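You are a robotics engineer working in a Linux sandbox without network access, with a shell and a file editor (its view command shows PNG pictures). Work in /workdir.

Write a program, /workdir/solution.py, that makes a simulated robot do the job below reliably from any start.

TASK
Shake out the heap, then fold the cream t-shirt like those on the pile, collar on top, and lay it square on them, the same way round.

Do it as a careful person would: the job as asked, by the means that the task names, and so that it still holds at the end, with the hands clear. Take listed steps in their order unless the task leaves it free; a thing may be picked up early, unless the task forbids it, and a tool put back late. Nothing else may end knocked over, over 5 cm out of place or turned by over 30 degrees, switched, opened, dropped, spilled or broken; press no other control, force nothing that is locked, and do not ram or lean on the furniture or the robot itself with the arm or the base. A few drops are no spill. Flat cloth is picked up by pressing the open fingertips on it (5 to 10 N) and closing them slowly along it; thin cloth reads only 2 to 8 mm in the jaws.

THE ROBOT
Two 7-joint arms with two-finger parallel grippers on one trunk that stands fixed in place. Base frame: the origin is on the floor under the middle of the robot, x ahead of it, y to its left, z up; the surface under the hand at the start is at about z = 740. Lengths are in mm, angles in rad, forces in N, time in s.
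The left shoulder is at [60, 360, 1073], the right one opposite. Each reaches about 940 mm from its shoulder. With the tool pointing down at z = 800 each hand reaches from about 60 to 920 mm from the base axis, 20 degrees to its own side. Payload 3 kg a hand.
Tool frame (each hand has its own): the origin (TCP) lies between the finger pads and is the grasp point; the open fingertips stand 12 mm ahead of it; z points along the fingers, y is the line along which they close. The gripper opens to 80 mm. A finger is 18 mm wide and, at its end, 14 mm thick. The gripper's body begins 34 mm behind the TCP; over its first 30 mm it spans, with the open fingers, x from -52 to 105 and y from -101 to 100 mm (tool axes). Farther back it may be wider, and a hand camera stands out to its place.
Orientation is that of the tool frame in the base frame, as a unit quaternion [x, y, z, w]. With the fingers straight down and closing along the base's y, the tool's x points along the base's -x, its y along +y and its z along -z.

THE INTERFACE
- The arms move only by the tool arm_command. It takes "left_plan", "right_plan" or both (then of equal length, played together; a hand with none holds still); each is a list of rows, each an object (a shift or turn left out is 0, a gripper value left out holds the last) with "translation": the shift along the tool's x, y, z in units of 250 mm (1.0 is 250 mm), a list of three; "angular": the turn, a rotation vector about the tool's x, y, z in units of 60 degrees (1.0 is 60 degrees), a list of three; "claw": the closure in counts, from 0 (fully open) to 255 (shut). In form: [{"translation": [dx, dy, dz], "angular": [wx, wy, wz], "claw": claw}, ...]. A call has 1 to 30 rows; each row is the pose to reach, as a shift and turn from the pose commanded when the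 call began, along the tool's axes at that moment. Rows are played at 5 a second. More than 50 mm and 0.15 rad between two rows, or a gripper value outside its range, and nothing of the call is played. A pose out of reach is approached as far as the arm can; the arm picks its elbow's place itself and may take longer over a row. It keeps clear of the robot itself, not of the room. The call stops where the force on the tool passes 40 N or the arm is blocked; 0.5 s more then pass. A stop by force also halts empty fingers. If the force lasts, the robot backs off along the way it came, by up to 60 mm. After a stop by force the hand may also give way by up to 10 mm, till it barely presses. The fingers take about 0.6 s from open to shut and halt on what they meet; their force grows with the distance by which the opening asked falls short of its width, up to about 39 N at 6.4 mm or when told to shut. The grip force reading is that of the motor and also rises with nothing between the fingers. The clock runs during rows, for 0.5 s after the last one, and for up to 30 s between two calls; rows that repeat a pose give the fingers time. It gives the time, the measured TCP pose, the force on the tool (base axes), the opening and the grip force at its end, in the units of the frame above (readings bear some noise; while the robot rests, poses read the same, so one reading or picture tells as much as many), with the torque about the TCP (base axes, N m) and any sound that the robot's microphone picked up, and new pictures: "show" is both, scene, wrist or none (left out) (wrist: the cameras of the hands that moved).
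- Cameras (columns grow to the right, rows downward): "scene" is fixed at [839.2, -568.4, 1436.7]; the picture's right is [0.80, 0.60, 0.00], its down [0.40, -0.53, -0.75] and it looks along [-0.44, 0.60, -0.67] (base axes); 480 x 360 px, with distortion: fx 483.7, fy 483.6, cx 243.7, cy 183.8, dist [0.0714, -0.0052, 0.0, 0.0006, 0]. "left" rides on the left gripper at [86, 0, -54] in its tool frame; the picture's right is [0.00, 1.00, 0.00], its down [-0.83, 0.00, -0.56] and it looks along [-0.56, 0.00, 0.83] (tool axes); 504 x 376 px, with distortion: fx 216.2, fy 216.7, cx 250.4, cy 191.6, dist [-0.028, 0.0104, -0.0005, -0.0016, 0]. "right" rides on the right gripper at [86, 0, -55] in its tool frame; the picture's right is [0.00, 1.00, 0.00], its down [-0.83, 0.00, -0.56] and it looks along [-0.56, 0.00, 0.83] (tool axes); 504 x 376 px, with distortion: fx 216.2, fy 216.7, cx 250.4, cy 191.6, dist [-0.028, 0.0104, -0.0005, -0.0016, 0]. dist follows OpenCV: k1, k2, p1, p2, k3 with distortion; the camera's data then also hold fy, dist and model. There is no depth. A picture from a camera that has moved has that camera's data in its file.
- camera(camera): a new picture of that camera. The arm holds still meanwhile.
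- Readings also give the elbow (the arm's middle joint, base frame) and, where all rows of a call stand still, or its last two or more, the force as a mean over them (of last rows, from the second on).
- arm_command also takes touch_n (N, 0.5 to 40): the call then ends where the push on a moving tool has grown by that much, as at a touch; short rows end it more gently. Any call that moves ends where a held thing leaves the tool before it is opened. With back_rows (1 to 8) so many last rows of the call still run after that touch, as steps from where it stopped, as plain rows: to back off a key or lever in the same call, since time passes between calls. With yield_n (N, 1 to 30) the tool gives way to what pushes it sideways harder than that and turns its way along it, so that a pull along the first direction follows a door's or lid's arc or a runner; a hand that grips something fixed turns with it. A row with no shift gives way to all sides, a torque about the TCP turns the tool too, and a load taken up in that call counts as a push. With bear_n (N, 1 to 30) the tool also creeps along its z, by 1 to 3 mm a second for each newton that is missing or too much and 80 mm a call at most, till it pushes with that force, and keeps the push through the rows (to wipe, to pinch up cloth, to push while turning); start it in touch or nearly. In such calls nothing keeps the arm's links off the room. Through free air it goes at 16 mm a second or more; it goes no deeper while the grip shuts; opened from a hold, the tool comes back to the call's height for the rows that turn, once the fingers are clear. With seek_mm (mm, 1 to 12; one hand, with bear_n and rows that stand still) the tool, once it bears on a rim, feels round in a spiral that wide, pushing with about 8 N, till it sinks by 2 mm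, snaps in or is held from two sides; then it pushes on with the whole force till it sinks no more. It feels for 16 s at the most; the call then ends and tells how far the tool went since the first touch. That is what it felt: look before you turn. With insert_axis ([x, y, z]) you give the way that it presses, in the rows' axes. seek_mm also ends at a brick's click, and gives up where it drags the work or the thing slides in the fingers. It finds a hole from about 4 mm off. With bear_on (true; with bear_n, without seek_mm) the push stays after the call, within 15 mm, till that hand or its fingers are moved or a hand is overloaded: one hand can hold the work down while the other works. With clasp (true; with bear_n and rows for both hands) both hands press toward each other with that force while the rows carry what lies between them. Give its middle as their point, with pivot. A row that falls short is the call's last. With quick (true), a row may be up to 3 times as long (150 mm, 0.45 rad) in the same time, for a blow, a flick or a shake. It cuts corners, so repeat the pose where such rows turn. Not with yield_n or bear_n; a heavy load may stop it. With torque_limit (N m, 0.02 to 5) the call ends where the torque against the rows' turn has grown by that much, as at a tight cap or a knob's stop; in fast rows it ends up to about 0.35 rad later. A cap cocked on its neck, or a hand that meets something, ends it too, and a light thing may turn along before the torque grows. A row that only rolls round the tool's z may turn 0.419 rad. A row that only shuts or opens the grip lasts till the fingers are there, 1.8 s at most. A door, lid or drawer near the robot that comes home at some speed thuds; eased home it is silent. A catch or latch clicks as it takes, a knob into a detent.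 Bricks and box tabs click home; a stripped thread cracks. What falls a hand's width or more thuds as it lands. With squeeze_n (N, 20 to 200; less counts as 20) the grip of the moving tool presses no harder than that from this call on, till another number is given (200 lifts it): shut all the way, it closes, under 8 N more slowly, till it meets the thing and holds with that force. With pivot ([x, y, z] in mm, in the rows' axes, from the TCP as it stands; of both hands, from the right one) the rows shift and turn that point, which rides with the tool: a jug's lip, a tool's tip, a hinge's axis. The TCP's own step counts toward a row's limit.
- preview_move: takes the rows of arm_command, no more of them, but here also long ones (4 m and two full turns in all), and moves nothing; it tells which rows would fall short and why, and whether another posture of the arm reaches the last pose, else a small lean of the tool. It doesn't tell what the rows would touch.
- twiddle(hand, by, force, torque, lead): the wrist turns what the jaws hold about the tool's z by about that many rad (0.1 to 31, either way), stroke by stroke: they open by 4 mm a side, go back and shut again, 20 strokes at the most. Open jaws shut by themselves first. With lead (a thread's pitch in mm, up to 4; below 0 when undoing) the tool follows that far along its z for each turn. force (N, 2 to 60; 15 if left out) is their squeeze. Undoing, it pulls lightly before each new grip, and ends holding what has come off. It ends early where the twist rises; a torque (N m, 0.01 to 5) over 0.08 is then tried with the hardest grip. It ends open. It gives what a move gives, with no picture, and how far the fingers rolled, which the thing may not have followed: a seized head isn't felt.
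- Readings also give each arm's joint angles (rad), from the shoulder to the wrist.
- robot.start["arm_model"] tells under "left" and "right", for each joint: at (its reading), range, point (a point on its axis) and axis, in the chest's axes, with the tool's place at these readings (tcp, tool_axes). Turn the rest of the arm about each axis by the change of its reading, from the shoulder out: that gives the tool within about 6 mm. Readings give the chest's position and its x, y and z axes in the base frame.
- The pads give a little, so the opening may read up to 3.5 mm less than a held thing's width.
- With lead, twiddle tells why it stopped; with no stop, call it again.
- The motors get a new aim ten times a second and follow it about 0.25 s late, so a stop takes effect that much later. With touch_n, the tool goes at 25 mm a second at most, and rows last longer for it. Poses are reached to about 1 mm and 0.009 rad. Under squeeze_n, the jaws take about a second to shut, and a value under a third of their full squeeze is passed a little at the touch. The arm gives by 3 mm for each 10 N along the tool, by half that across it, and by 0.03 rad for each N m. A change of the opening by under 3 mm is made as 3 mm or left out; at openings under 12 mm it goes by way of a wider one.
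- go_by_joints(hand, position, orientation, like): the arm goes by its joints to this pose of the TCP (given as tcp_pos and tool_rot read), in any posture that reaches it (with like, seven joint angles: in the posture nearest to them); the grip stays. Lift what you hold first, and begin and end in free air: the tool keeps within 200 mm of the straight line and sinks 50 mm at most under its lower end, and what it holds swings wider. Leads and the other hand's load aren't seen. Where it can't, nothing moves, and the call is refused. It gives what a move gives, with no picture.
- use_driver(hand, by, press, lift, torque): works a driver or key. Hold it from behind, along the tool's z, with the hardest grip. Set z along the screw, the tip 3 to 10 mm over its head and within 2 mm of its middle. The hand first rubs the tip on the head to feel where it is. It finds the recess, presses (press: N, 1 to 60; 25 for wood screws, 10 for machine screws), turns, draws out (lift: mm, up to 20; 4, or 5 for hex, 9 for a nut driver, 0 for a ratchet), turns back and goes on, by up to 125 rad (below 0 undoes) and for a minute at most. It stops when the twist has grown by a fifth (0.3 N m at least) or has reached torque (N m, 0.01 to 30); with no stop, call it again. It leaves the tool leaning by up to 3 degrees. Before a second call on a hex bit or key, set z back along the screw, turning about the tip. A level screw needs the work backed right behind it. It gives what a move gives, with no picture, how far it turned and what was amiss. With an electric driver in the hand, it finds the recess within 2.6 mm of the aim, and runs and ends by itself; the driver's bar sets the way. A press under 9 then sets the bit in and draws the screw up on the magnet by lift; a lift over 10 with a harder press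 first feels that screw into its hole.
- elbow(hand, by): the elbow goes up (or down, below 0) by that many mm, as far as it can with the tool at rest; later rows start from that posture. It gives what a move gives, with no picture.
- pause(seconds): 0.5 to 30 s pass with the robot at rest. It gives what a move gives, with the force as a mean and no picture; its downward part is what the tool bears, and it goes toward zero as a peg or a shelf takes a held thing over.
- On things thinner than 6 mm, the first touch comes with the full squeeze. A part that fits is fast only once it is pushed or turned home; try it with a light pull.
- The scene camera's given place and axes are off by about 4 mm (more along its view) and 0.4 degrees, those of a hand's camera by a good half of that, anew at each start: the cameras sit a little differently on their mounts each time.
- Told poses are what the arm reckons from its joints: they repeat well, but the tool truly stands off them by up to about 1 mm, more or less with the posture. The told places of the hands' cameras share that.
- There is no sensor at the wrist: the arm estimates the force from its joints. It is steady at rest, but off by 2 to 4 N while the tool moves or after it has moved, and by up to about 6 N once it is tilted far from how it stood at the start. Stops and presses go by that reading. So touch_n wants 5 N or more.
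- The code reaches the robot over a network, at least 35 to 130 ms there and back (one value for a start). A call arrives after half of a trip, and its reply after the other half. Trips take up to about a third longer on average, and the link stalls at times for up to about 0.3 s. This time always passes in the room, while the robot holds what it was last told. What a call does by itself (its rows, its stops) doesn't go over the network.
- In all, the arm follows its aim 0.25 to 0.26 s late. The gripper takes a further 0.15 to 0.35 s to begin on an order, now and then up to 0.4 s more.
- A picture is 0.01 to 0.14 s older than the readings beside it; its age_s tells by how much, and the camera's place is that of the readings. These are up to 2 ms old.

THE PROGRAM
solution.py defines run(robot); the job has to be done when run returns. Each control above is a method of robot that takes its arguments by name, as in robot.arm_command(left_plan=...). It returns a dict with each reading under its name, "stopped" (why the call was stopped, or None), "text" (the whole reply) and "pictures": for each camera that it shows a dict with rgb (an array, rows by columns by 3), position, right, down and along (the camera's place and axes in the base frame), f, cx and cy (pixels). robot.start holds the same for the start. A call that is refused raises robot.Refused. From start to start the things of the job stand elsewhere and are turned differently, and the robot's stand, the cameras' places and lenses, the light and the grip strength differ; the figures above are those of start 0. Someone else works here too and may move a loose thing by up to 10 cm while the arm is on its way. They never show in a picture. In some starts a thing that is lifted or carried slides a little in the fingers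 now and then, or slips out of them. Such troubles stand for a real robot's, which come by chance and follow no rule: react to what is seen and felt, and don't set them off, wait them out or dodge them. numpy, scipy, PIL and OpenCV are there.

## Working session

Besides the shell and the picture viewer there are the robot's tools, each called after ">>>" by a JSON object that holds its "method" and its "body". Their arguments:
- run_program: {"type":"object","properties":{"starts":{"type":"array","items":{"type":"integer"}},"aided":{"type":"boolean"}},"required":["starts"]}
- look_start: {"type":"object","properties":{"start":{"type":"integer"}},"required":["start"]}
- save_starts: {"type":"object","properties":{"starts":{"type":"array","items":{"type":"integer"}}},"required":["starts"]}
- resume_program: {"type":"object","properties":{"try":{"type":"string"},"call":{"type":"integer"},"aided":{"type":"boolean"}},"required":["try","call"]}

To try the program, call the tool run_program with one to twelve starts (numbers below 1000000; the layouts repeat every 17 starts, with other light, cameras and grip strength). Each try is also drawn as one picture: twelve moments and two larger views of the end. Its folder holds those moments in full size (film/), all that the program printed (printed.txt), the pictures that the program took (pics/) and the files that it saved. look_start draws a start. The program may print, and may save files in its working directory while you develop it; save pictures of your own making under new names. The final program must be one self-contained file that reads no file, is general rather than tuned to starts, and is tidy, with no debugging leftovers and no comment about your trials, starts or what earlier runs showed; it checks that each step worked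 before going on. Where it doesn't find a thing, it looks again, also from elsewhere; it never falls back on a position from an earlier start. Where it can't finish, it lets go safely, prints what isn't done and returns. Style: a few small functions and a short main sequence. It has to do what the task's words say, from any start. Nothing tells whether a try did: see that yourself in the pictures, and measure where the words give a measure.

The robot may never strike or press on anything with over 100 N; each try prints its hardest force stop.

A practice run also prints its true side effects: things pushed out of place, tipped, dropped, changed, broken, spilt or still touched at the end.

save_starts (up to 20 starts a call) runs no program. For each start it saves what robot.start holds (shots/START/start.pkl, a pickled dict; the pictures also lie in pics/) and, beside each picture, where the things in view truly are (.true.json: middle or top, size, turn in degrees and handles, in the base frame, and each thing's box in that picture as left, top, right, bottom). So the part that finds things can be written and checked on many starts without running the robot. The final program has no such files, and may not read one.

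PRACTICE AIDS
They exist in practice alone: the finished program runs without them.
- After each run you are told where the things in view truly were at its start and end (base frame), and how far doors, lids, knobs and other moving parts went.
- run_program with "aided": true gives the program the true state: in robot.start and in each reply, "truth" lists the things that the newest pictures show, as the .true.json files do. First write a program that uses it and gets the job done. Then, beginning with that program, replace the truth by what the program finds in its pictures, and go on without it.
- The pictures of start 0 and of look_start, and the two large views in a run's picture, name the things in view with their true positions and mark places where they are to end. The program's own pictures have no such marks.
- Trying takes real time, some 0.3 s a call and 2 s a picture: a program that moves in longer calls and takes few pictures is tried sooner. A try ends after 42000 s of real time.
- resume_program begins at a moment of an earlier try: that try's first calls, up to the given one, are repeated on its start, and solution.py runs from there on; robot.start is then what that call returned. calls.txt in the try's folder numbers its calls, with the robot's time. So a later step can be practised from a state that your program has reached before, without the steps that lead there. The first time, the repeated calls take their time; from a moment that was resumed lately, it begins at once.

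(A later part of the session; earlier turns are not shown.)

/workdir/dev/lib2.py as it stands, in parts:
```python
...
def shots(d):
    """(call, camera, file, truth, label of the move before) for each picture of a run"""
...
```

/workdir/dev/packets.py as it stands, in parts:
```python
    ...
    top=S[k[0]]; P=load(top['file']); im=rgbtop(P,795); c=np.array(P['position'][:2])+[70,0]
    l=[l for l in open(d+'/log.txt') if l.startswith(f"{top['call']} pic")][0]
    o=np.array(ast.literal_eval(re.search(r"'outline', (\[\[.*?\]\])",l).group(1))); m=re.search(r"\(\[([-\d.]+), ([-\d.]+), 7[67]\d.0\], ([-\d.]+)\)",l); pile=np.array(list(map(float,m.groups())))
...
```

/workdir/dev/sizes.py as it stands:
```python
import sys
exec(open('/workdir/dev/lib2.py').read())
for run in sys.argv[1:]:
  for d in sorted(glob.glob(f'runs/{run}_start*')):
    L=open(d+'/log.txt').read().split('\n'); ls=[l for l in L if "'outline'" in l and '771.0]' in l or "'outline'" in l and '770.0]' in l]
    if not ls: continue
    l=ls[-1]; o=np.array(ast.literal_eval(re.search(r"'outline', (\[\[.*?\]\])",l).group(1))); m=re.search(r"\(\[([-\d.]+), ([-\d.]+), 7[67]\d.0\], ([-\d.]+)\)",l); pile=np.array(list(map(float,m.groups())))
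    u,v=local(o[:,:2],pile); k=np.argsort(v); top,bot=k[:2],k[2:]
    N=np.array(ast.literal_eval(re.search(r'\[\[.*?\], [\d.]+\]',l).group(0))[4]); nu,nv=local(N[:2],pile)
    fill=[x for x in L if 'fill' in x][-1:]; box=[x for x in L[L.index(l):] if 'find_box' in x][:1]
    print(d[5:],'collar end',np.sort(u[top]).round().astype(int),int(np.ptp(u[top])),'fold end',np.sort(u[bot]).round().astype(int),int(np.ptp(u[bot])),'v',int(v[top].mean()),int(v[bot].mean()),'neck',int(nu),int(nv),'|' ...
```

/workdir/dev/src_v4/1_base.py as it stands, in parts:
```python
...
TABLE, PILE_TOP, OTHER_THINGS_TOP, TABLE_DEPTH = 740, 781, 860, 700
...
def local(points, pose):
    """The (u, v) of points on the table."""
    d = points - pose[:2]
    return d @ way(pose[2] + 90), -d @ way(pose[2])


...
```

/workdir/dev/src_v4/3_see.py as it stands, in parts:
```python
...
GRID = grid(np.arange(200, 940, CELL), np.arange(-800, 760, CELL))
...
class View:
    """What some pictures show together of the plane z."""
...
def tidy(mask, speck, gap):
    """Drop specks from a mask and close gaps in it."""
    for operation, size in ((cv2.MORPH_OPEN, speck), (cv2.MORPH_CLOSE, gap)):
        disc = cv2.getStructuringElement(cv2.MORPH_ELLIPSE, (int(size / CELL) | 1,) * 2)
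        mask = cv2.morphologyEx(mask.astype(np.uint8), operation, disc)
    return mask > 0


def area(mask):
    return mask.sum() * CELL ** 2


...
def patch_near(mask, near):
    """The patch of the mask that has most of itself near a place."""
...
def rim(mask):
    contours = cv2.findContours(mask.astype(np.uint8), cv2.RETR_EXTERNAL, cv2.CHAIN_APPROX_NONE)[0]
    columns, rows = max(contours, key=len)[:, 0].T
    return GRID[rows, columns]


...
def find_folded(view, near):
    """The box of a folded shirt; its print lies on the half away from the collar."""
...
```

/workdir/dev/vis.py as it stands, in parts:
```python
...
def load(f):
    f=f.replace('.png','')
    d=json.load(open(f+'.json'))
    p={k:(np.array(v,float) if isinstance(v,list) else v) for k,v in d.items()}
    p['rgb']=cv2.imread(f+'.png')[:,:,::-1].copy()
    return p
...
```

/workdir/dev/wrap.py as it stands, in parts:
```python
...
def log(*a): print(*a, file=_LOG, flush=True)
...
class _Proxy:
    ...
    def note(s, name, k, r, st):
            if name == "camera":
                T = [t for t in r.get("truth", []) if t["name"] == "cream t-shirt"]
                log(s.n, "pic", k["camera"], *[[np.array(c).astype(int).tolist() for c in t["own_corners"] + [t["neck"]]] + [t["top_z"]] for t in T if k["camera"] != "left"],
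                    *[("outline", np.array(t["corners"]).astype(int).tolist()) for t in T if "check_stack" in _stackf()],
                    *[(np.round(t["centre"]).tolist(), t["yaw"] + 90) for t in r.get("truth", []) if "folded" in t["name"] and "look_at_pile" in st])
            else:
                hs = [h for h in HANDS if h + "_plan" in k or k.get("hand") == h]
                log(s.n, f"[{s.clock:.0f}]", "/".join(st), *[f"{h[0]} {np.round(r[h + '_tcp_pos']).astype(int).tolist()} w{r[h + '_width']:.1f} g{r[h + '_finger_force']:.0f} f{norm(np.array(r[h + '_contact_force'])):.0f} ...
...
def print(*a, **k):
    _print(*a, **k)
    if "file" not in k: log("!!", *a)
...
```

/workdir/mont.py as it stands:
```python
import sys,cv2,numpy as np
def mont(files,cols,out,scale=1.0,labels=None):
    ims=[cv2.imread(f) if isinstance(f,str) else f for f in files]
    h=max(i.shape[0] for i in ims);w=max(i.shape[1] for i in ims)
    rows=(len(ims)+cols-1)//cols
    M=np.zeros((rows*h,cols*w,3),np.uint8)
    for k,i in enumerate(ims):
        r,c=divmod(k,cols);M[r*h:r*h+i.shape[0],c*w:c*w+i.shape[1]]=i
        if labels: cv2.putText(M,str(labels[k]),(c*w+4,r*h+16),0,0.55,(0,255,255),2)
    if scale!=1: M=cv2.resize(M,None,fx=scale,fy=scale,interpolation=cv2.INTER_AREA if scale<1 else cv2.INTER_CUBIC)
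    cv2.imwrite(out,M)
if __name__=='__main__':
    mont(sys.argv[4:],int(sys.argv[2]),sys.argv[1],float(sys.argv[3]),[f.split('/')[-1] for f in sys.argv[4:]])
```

```bash
cd /workdir; ls dev; grep -n -A3 "^DRAPE\|^FOLD_LINE\|^SHOULDER_GRIP" runs/026_start221/solution.py runs/027_start238/solution.py | cut -c1-200; sed -n '/^def fold_sides/,/^def check_strip/p;/^def lay_on_pile/,/^def check_stack/p' runs/026_start221/solution.py | head -70; for r in 025 026 027; do for d in runs/${r}_start*; do echo $d $(grep plan_fold $d/log.txt | tail -1 | cut -c16-26) $(grep fill $d/log.txt | tail -1); done; done | grep fill
```

```text
aid.py
all.sh
base.py
brief.sh
cache.py
dry.py
e1.py
e2.py
e3.py
e4.py
e5.py
e6.py
e7.py
e8.py
feat.py
flats.py
junk.py
kin.py
lib.py
lib2.py
looksheet.py
mkvar.py
mock.py
packets.py
plans.py
see.py
sizes.py
spans.py
src_v1
src_v2
src_v3
src_v3a
src_v4
stage.py
story.sh
sub.py
tips.py
tops.py
tv.py
var.py
vis.py
world.py
wrap.py
x1.py
x2.py
runs/026_start221/solution.py:441:FOLD_LINE = np.array([[103, 48], [92, 470]], float)
runs/026_start221/solution.py-442-
runs/026_start221/solution.py-443-
runs/026_start221/solution.py-444-def pair(half, v):
--
runs/026_start221/solution.py:769:DRAPE = [(35, 415, 9, 0), (40, 380, 9, 0), (195, 220, 9, 0), (225, 200, 9, 0),
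runs/026_start221/solution.py-770-         (148, 180, 6, 15), (55, 85, 2, 15), (5, 38, 0, 15), (-3, 30, 0, 15)]
runs/026_start221/solution.py-771-
runs/026_start221/solution.py-772-
--
runs/027_start238/solution.py:474:SHOULDER_GRIP, HEM_GRIP, STRIP_GRIP = 72, 468, 78
runs/027_start238/solution.py:475:FOLD_LINE = np.array([[92, 42], [88, 470]], float)
runs/027_start238/solution.py-476-
runs/027_start238/solution.py-477-
runs/027_start238/solution.py-478-def pair(half, v):
--
runs/027_start238/solution.py:817:DRAPE = [(4, 405, 7, 0), (9, 370, 7, 0), (176, 198, 7, 0), (206, 178, 7, 0),
runs/027_start238/solution.py-818-         (135, 162, 5, 15), (50, 77, 2, 15), (5, 38, 0, 15), (-3, 30, 0, 15)]
runs/027_start238/solution.py-819-
runs/027_start238/solution.py-820-
def fold_sides(arms, table, mask, pose, fold, plan):
    """Lift the shirt by one fold line and drape it to and fro, so that both sides end up under the middle."""
    side, order = fold
    shoulder, hem = place(FOLD_LINE * [side, 1] + [[0, 100], [0, -100]], pose)
    ahead = way(pose[2])
    ends = np.array([edge_from(mask, shoulder, ahead) - 22 * ahead, edge_from(mask, hem, -ahead) + 20 * ahead])[::order]
    arms.pinch(facing(ends, TABLE), 44)
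    half = norm(ends[0] - ends[1]) / 2 + 3

    def held(base, inset, height, skew=0, lean=0):
        line = place(fold_grip(*fold, inset), base).mean(0) + np.outer([order, -order], half * way(base[2] - side * skew))
        return facing(line, TABLE + height, 0, lean * way(base[2] - 90 * side))

    arms.go(held(pose, 30, 120), held(pose, 60, 260), held(pose, 50, 415), held(plan, *DRAPE[0]), rest=2)
    arms.go(*(held(plan, *point) for point in DRAPE[1:]), step=35)
    arms.release(HANDS)
    table.shirt = place([0, SHIRT_LENGTH / 2], plan)[0]


def check_strip(arms, table, guess):
def lay_on_pile(arms, table, strip, edges):
    """Lift the strip across its middle, which folds it in half, and draw it onto the pile."""
    grips = edges - np.outer([22, -22], way(strip[2] + 90))
    for opening in (50, 60, 70):
        arms.pinch(facing(grips, TABLE, 4), opening, press=opening / 7 + 0.5)
        if opening == 70 or all(arms.reading[h + "_width"] > 5.4 for h in HANDS):
            break
        arms.release(HANDS)
    half = norm(grips[0] - grips[1]) / 2 + 2

    def held(v, height, lean=0):
        return facing(place(pair(half, v), table.pile), PILE_TOP + height, 8, lean * way(table.pile[2]))

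    arms.go(facing(grips, 860, 8), facing(grips, PILE_TOP + 285, 8), held(-135, 285), rest=2)
    table.shirt = table.pile[:2]
    arms.go(held(-135, 235), held(85, 52, 10), held(103, 36, 15), step=35)
    arms.release(HANDS)


def check_stack(arms, table):
runs/025_start204 fill 0.9376644951359264
runs/025_start205 fill 0.9098218007816473
runs/025_start211 fill 0.8713291130979031
runs/025_start216 fill 0.9308436761083122
runs/025_start217 fill 0.9044321852696869
runs/025_start218 fill 0.8816023376682232
runs/025_start220 fill 0.923398337348441
runs/026_start221 ((1, -1), [ fill 0.93 widths at 0,-190,-100,100,220 [208. 200. 205. 201. 193.]
runs/026_start222 ((1, 1), [7 fill 0.94 widths at 0,-190,-100,100,220 [212. 210. 212. 212. 210.]
runs/026_start224 ((1, -1), [ fill 0.93 widths at 0,-190,-100,100,220 [214. 214. 216. 206. 200.]
runs/026_start226 ((1, 1), [7 fill 0.94 widths at 0,-190,-100,100,220 [210. 208. 212. 211. 203.]
runs/026_start227 ((-1, 1), [ fill 0.94 widths at 0,-190,-100,100,220 [212. 209. 213. 210. 206.]
runs/026_start228 ((-1, -1), fill 0.93 widths at 0,-190,-100,100,220 [211. 208. 212. 216. 173.]
runs/026_start233 ((1, 1), [7 fill 0.94 widths at 0,-190,-100,100,220 [213. 205. 209. 210. 204.]
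runs/027_start238 ((1, -1), [ fill 0.92 box 188 493 widths at 0,-190,-100,100,220 [185. 176. 185. 177. 173.]
runs/027_start240 ((-1, 1), [ fill 0.93 box 194 489 widths at 0,-190,-100,100,220 [185. 188. 181. 185. 192.]
runs/027_start243 ((1, 1), [8 fill 0.88 box 199 494 widths at 0,-190,-100,100,220 [191. 190. 192. 177. 160.]
runs/027_start245 ((-1, -1), fill 0.91 box 184 505 widths at 0,-190,-100,100,220 [170. 170. 166. 176. 184.]
runs/027_start246 ((1, -1), [ fill 0.93 box 181 491 widths at 0,-190,-100,100,220 [176. 173. 180. 175. 167.]
runs/027_start247 ((-1, -1), fill 0.93 box 193 493 widths at 0,-190,-100,100,220 [185. 189. 184. 185. 184.]
runs/027_start248 ((-1, 1), [ fill 0.94 box 189 486 widths at 0,-190,-100,100,220 [185. 189. 186. 183. 179.]
runs/027_start250 ((1, 1), [7 fill 0.92 box 197 493 widths at 0,-190,-100,100,220 [193. 186. 195. 187. 183.]
runs/027_start252 ((-1, -1), fill 0.95 box 184 497 widths at 0,-190,-100,100,220 [181. 181. 180. 179. 182.]
runs/027_start253 ((-1, -1), fill 0.9 box 186 504 widths at 0,-190,-100,100,220 [176. 184. 179. 175. 156.]
```

```bash
cd /workdir; for r in 024 025 026 027; do for d in runs/${r}_start*; do x=$(grep "lay_on_pile/pinch.* g[1-9]\|lay_on_pile/pinch.*w[0-9]\.[0-9] " $d/log.txt | sed 's/.*pinch l \[[^]]*, \([0-9]*\)\] w\([0-9.]*\) g[0-9]* f\([0-9]*\) r \[[^]]*, \([0-9]*\)\] w\([0-9.]*\) g[0-9]* f\([0-9]*\).*/(\2 z\1 f\3 | \5 z\4 f\6)/' | tr '\n' ' '); [ -n "$x" ] && echo ${d:5} $(grep plan_fold $d/log.txt | tail -1 | cut -c16-24) $(grep fill $d/log.txt | tail -1| sed 's/.*220 \[\([0-9]*\).*/\1/') $x; done; done; sed -n '/def pinch/,/def release/p' runs/025_start204/solution.py;  sed -n '/def lay_on_pile/,/def held/p' runs/025_start204/solution.py
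```

```text
025_start211 fill 0.8713291130979031 (6.4 z756 f8 | 7.0 z758 f8)
025_start217 fill 0.9044321852696869 (6.9 z756 f9 | 4.7 z757 f7)
025_start218 fill 0.8816023376682232 (7.2 z757 f8 | 4.5 z756 f8)
025_start220 fill 0.923398337348441 (2.9 z757 f7 | 7.5 z756 f8)
026_start221 ((1, -1), 208 (4.8 z757 f8 | 6.5 z756 f8) (6.9 z756 f9 | 7.0 z756 f9)
026_start222 ((1, 1), 212 (7.2 z757 f8 | 6.5 z758 f7)
026_start226 ((1, 1), 210 (6.8 z757 f8 | 4.7 z756 f8) (8.1 z757 f9 | 7.8 z756 f9)
026_start227 ((-1, 1), 212 (6.8 z757 f8 | 5.8 z757 f8)
026_start228 ((-1, -1) 211 (48.8 z757 f4 | 48.8 z758 f3) (6.8 z757 f7 | 6.8 z758 f9)
026_start233 ((1, 1), 213 (8.3 z757 f7 | 6.5 z756 f9)
027_start238 ((1, -1), 185 (7.0 z756 f9 | 4.1 z756 f8) (6.8 z757 f10 | 7.1 z755 f10)
027_start240 ((-1, 1), 185 (6.5 z757 f6 | 6.5 z757 f8)
027_start243 ((1, 1), 191 (4.4 z755 f8 | 6.2 z757 f8) (3.9 z755 f9 | 7.0 z757 f8) (6.0 z755 f10 | 8.3 z756 f11)
027_start245 ((-1, -1) 170 (4.6 z757 f8 | 6.1 z758 f8) (6.8 z757 f9 | 6.1 z758 f9)
027_start246 ((1, -1), 176 (7.8 z757 f9 | 6.6 z757 f8)
027_start247 ((-1, -1) 185 (6.6 z756 f7 | 6.6 z756 f7)
027_start248 ((-1, 1), 185 (7.0 z757 f8 | 6.1 z757 f8)
027_start250 ((1, 1), 193 (6.3 z756 f8 | 6.9 z757 f7)
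027_start252 ((-1, -1) 181 (4.8 z757 f9 | 6.3 z756 f8) (8.0 z756 f10 | 8.2 z756 f9)
027_start253 ((-1, -1) 176 (6.8 z758 f7 | 6.5 z757 f7)
    def pinch(self, station, opening, draw=None, press=True):
        """Set the open fingertips down, pressing where they stand on cloth, and close them slowly with a little draw."""
        self.go(*({h: (p + [0, 0, up], attitude, opening) for h, (p, attitude) in station.items()} for up in (80, 13)))
        closed = vec(0, 0, 0, 0, 0.25, 0.5, 0.75, 1)
        paths = {}
        for h, (p, _) in station.items():
            paths[h] = np.r_[p, self.state(h)[3:6], opening] + np.outer(closed, np.r_[draw[h] if draw else (0, 0), 0, 0, 0, 0, -opening])
            paths[h][0, 2] += 5
        self.play(paths, **({"bear_n": 7.5} if press else {}))

    def release(self, hands):
def lay_on_pile(arms, table, strip):
    """Lift the strip across its middle, which folds it in half, and draw it onto the pile."""
    arms.pinch(facing(place(pair(82, 0), strip), TABLE + 22, 4), 50)

    def held(base, v, z, lean=0):
```

```bash
cd /workdir; for r in 026 027; do for d in runs/${r}_start*; do x=$(grep "lay_on_pile l\|lay_on_pile/pinch.*w[0-9]\.[0-9] " $d/log.txt | tail -3 | sed 's/.* l \[[^]]*, \([0-9]*\)\] w\([0-9.]*\) g\([0-9]*\) f\([0-9]*\) r \[[^]]*, \([0-9]*\)\] w\([0-9.]*\) g\([0-9]*\) f\([0-9]*\).*/(\2 g\3 | \6 g\7)/' | tr '\n' ' '); [ -n "$x" ] && echo ${d:5} $x; done; done; python3 dev/packets.py 026 221 222 226 227 228 233
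```

```text
026_start221 (6.9 g17 | 7.0 g17) (6.8 g15 | 6.5 g15) (6.8 g16 | 6.5 g15)
026_start222 (7.2 g19 | 6.5 g20) (7.0 g18 | 6.3 g19) (7.0 g18 | 6.3 g18)
026_start226 (8.1 g9 | 7.8 g14) (7.8 g9 | 7.1 g12) (7.8 g8 | 7.1 g12)
026_start227 (6.8 g16 | 5.8 g8) (6.5 g16 | 5.1 g4) (6.4 g15 | 5.2 g4)
026_start228 (6.8 g17 | 6.8 g16) (6.2 g15 | 6.4 g16) (6.2 g15 | 6.4 g16)
026_start233 (8.3 g12 | 6.5 g9) (7.6 g11 | 6.1 g9) (7.6 g10 | 6.1 g10)
027_start238 (6.8 g24 | 7.1 g8) (6.6 g23 | 6.6 g7) (6.6 g23 | 6.6 g7)
027_start240 (6.5 g10 | 6.5 g15) (4.7 g28 | 6.5 g15)
027_start243 (6.0 g5 | 8.3 g9) (5.2 g2 | 7.8 g8) (5.2 g3 | 7.8 g7)
027_start245 (6.8 g14 | 6.1 g40) (6.8 g13 | 6.1 g40) (6.8 g13 | 6.1 g40)
027_start246 (7.8 g10 | 6.6 g8) (7.8 g9 | 4.8 g21) (7.8 g10 | 4.8 g21)
027_start247 (6.6 g11 | 6.6 g11) (6.2 g10 | 6.4 g10) (6.2 g10 | 6.4 g10)
027_start248 (7.0 g16 | 6.1 g11) (6.7 g15 | 4.5 g34) (6.7 g15 | 4.5 g33)
027_start250 (6.3 g14 | 6.9 g11) (5.9 g14 | 6.6 g10) (5.9 g13 | 6.6 g10)
027_start252 (8.0 g10 | 8.2 g8) (7.6 g9 | 7.8 g7) (7.6 g9 | 7.8 g7)
027_start253 (6.8 g14 | 6.5 g12) (6.2 g11 | 6.5 g11) (6.2 g12 | 6.2 g11)
```

View /tmp/a.png

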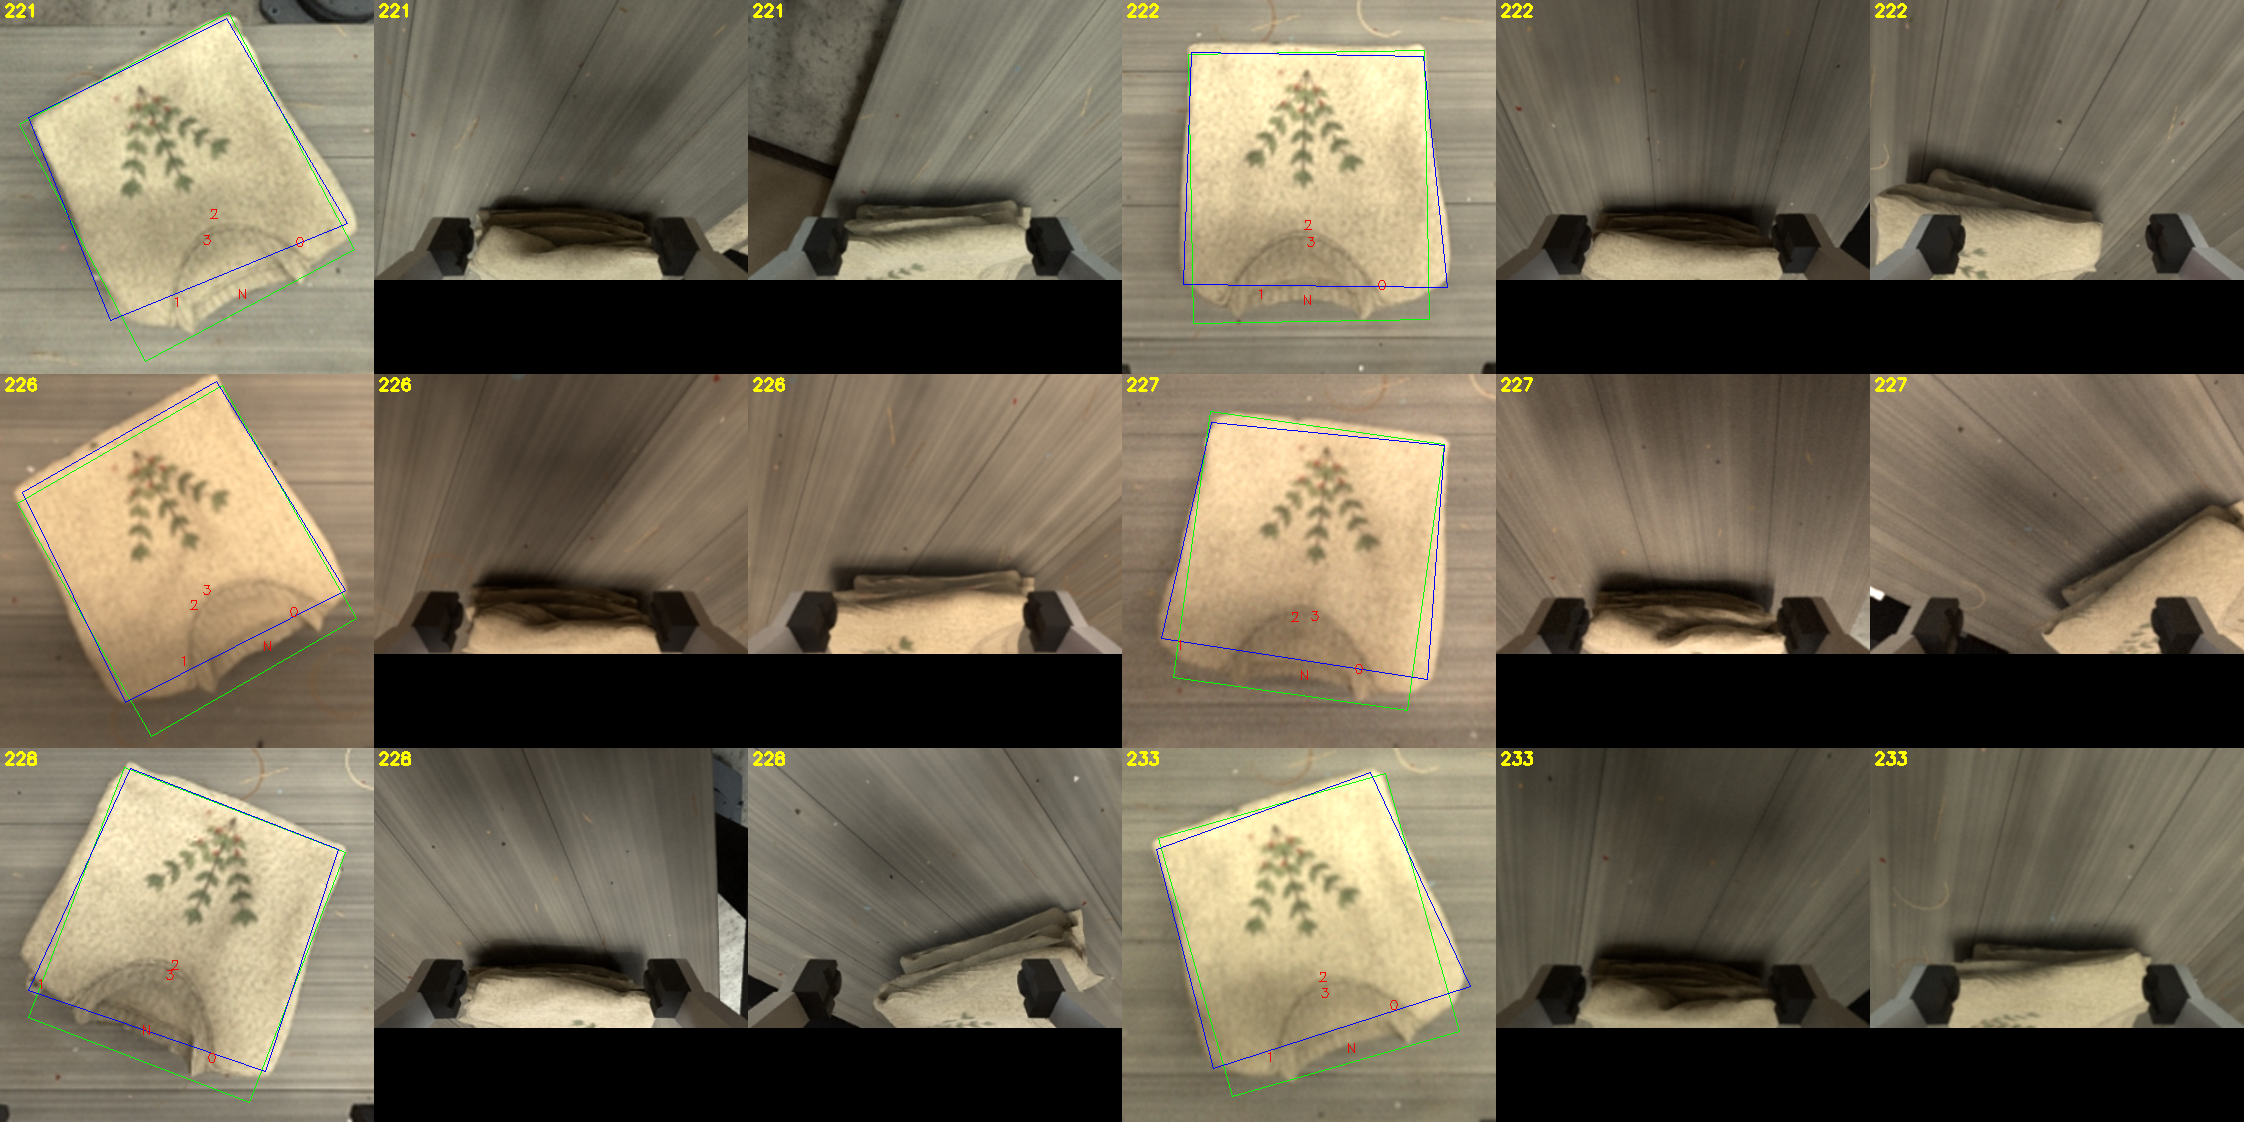

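```bash
cd /workdir; cat > dev/stackcheck.py <<'EOF'
import sys
exec(open('/workdir/dev/lib2.py').read())
for run in sys.argv[1:]:
  for d in sorted(glob.glob(f'runs/{run}_start*')):
    S=shots(d); k=[i for i,s in enumerate(S) if s['hist'] and s['hist'][-1].startswith('check_stack/look')]
    if not k: continue
    L=open(d+'/log.txt').read().split('\n'); top=S[k[0]]; i=[i for i,l in enumerate(L) if l.startswith(f"{top['call']} pic")][0]
    j=max(j for j in range(i) if 'look_at_pile' in L[j] and 'check_stack' not in L[j]); b=[x for x in L[j:] if 'find_box' in x][0]
    pile=np.array(ast.literal_eval(b[b.index('('):])[0]); m=re.search(r"\(\[([-\d.]+), ([-\d.]+), 7[67]\d.0\], ([-\d.]+)\)",L[i]); true=np.array(list(map(float,m.groups())))
    view=View([load(top['file'])],PILE_TOP+20); mask=patch_near(tidy(patch_near(view.cloth,pile[:2]),36,0),pile[:2]); pose,w,l=find_folded(view,pile[:2])
    u,v=local(rim(mask),pile); U,V=local(GRID[mask],pile); lu,lv=local(np.median(GRID[view.leaves&mask],0),pile)
    print(d[5:],'pile err',(np.r_[local(pile[:2],true),pile[2]-true[2]]).round(1),'box',round(w),round(l),'turn',round(pose[2]-pile[2],1),'fill %.2f'%(area(mask)/w/l),'u',round(u.min()),round(u.max()),'v',round(v.min()),round(v.max()),'p3',np.percentile(U,[3,97]).round(),'leaves',round(lu),round(lv))
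EOF
python3 dev/stackcheck.py 026 027
```

```text
026_start221 pile err [ 3.1  1.2 -0.8] box 225 240 turn 0.6 fill 0.91 u -108 117 v -113 126 p3 [-98. 103.] leaves -5 44
026_start222 pile err [-3.9  6.1 -1. ] box 239 236 turn -1.0 fill 0.91 u -111 127 v -114 124 p3 [-101.  109.] leaves -1 38
026_start226 pile err [-2.1  5.4 -0.9] box 235 242 turn 0.3 fill 0.91 u -116 119 v -107 135 p3 [-104.  105.] leaves 7 50
026_start227 pile err [-0.7  9.1 -0.5] box 251 236 turn 0.6 fill 0.90 u -125 125 v -118 120 p3 [-107.  111.] leaves 3 29
026_start228 pile err [-2.5  3.7 -0.8] box 249 232 turn -4.8 fill 0.88 u -132 117 v -109 126 p3 [-114.  102.] leaves -1 51
026_start233 pile err [-2.8  5.6  2.4] box 242 239 turn 0.4 fill 0.90 u -120 122 v -114 125 p3 [-104.  107.] leaves -1 38
027_start238 pile err [ 1.6 15.7  0.6] box 207 234 turn 2.4 fill 0.89 u -104 104 v -115 119 p3 [-93.  88.] leaves 3 45
027_start245 pile err [-2.5  3.2 -0.8] box 195 251 turn -4.3 fill 0.88 u -103 94 v -127 129 p3 [-89.  84.] leaves 9 49
027_start246 pile err [-27.9  -9.6   4.6] box 233 235 turn -0.3 fill 0.85 u -115 118 v -117 119 p3 [-94. 109.] leaves 11 46
027_start248 pile err [-5.3  3.3  0.8] box 220 235 turn -2.1 fill 0.89 u -107 111 v -121 117 p3 [-97.  94.] leaves -4 37
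027_start250 pile err [-4.5 -6.7  2.4] box 229 231 turn -0.6 fill 0.90 u -114 115 v -115 117 p3 [-97. 103.] leaves 8 30
027_start253 pile err [ 0.8  5.  -1.2] box 208 237 turn -0.3 fill 0.90 u -105 104 v -118 120 p3 [-93.  90.] leaves 0 31
```

```bash
cd /workdir; for s in 246 238 250; do echo == $s; sed -n '/plan_fold/,$p' runs/027_start$s/log.txt | grep "find_box\|771.0\]\|770.0\]\|slide_pile r\|lay_on_pile l\|check_stack/look\|slide_pile/look" | sed 's/pic right.*\] (\[/TRUE ([/; s/pic right \[\[.*\]\]) (/TRUE (/' | cut -c1-170; done
```

```text
== 246
   * find_box ([642.7, -168.2, -21.8], 180.0, 492.5)
74 TRUE ([623.0, -598.0, 771.0], 32.0) ([628.0, -589.0, 750.0], 29.0)
   * find_box ([626.8, -602.2, 31.6], 204.0, 226.0)
76 [163] slide_pile r [706, -732, 756] w78.9 g0 f1 
77 [168] slide_pile r [589, -551, 756] w78.9 g0 f2 
78 [170] slide_pile r [611, -606, 930] w78.9 g0 f2 
79 [174] slide_pile/look_at_pile r [567, -442, 1079] w78.9 g0 f0 
80 TRUE ([538.0, -446.0, 771.0], 27.0) ([549.0, -445.0, 750.0], 25.0)
   * find_box ([541.6, -450.2, 26.6], 202.1, 224.5)
   * find_box ([643.4, -168.0, -21.8], 180.9, 491.3)
87 [195] lay_on_pile l [632, -327, 1061] w7.8 g9 f1 r [696, -452, 1062] w4.8 g21 f1 
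88 [198] lay_on_pile l [424, -433, 816] w7.8 g10 f2 r [486, -557, 816] w4.8 g21 f3 
91 [206] check_stack/look_at_pile l [449, 300, 1121] w79.8 g0 f2 r [562, -450, 1079] w79.8 g0 f0 
93 TRUE ([538.0, -446.0, 771.0], 27.0) ([549.0, -445.0, 750.0], 25.0)
   * find_box ([559.2, -466.5, 31.6], 239.5, 242.1)
99 [222] return_pile/slide_pile r [472, -311, 758] w79.8 g0 f2 
100 [226] return_pile/slide_pile r [563, -499, 757] w79.8 g0 f1 
101 [228] return_pile/slide_pile r [531, -450, 930] w79.8 g0 f2 
102 [233] slide_pile/look_at_pile r [647, -602, 1080] w79.8 g0 f1 
104 TRUE ([622.0, -594.0, 771.0], 29.0) ([632.0, -593.0, 750.0], 27.0)
   * find_box ([643.5, -612.3, 33.7], 241.8, 244.1)
== 238
   * find_box ([631.0, -115.2, -28.7], 187.7, 492.6)
54 TRUE ([543.0, -515.0, 771.0], 9.0) ([555.0, -504.0, 750.0], 6.0)
   * find_box ([535.9, -519.9, 7.1], 202.7, 220.5)
56 [132] slide_pile r [554, -671, 756] w79.1 g0 f2 
57 [136] slide_pile r [548, -511, 756] w79.1 g0 f4 
58 [138] slide_pile r [570, -567, 931] w79.1 g0 f3 
59 [142] slide_pile/look_at_pile r [528, -401, 1080] w79.1 g0 f1 
60 TRUE ([506.0, -403.0, 771.0], 26.0) ([516.0, -402.0, 750.0], 23.0)
   * find_box ([501.2, -408.4, 26.6], 198.6, 223.6)
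   * find_box ([631.5, -114.4, -28.7], 188.0, 492.6)
72 [176] lay_on_pile l [589, -281, 1061] w6.6 g23 f2 r [654, -415, 1063] w6.6 g7 f4 
73 [180] lay_on_pile l [381, -387, 816] w6.6 g23 f1 r [446, -518, 816] w6.6 g7 f2 
76 [188] check_stack/look_at_pile l [447, 300, 1121] w77.5 g0 f2 r [520, -409, 1081] w77.5 g0 f1 
78 TRUE ([506.0, -403.0, 771.0], 26.0) ([516.0, -402.0, 750.0], 23.0)
   * find_box ([491.2, -408.4, 26.6], 212.9, 241.5)
84 [204] return_pile/slide_pile r [431, -270, 757] w77.5 g0 f2 
85 [207] return_pile/slide_pile r [519, -401, 758] w77.5 g0 f3 
86 [209] return_pile/slide_pile r [510, -341, 930] w77.5 g0 f1 
87 [213] slide_pile/look_at_pile r [557, -521, 1079] w77.5 g0 f2 
89 TRUE ([543.0, -511.0, 771.0], 7.0) ([555.0, -510.0, 750.0], 4.0)
   * find_box ([526.9, -511.6, 8.1], 212.1, 238.4)
== 250
   * find_box ([516.4, 40.8, 14.3], 197.0, 493.1)
53 TRUE ([491.0, -555.0, 771.0], -22.0) ([501.0, -552.0, 750.0], -24.0)
   * find_box ([491.1, -552.1, -24.2], 203.6, 223.3)
55 [125] slide_pile r [429, -691, 756] w78.5 g0 f1 
56 [129] slide_pile r [534, -507, 756] w78.5 g0 f3 
57 [131] slide_pile r [545, -566, 930] w78.5 g0 f1 
58 [135] slide_pile/look_at_pile r [527, -394, 1080] w78.5 g0 f2 
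59 TRUE ([503.0, -395.0, 771.0], 17.0) ([513.0, -390.0, 750.0], 14.0)
   * find_box ([504.2, -395.6, 18.4], 200.5, 227.1)
   * find_box ([516.5, 40.3, 14.5], 197.3, 492.7)
66 [156] lay_on_pile l [608, -278, 1062] w5.9 g14 f0 r [657, -427, 1064] w6.6 g10 f1 
67 [159] lay_on_pile l [386, -351, 817] w5.9 g13 f2 r [436, -502, 816] w6.6 g10 f2 
70 [166] check_stack/look_at_pile l [448, 301, 1118] w79.9 g0 f2 r [525, -396, 1080] w79.9 g0 f1 
72 TRUE ([503.0, -395.0, 771.0], 17.0) ([513.0, -390.0, 750.0], 14.0)
   * find_box ([510.7, -397.3, 19.4], 236.2, 238.3)
78 [182] return_pile/slide_pile r [454, -248, 757] w79.9 g0 f1 
79 [186] return_pile/slide_pile r [547, -446, 757] w79.9 g0 f1 
80 [188] return_pile/slide_pile r [576, -392, 930] w79.9 g0 f1 
81 [191] slide_pile/look_at_pile r [512, -552, 1080] w79.9 g0 f1 
82 TRUE ([496.0, -546.0, 771.0], -29.0) ([501.0, -549.0, 750.0], -33.0)
   * find_box ([501.5, -547.5, -28.0], 234.9, 238.5)
```

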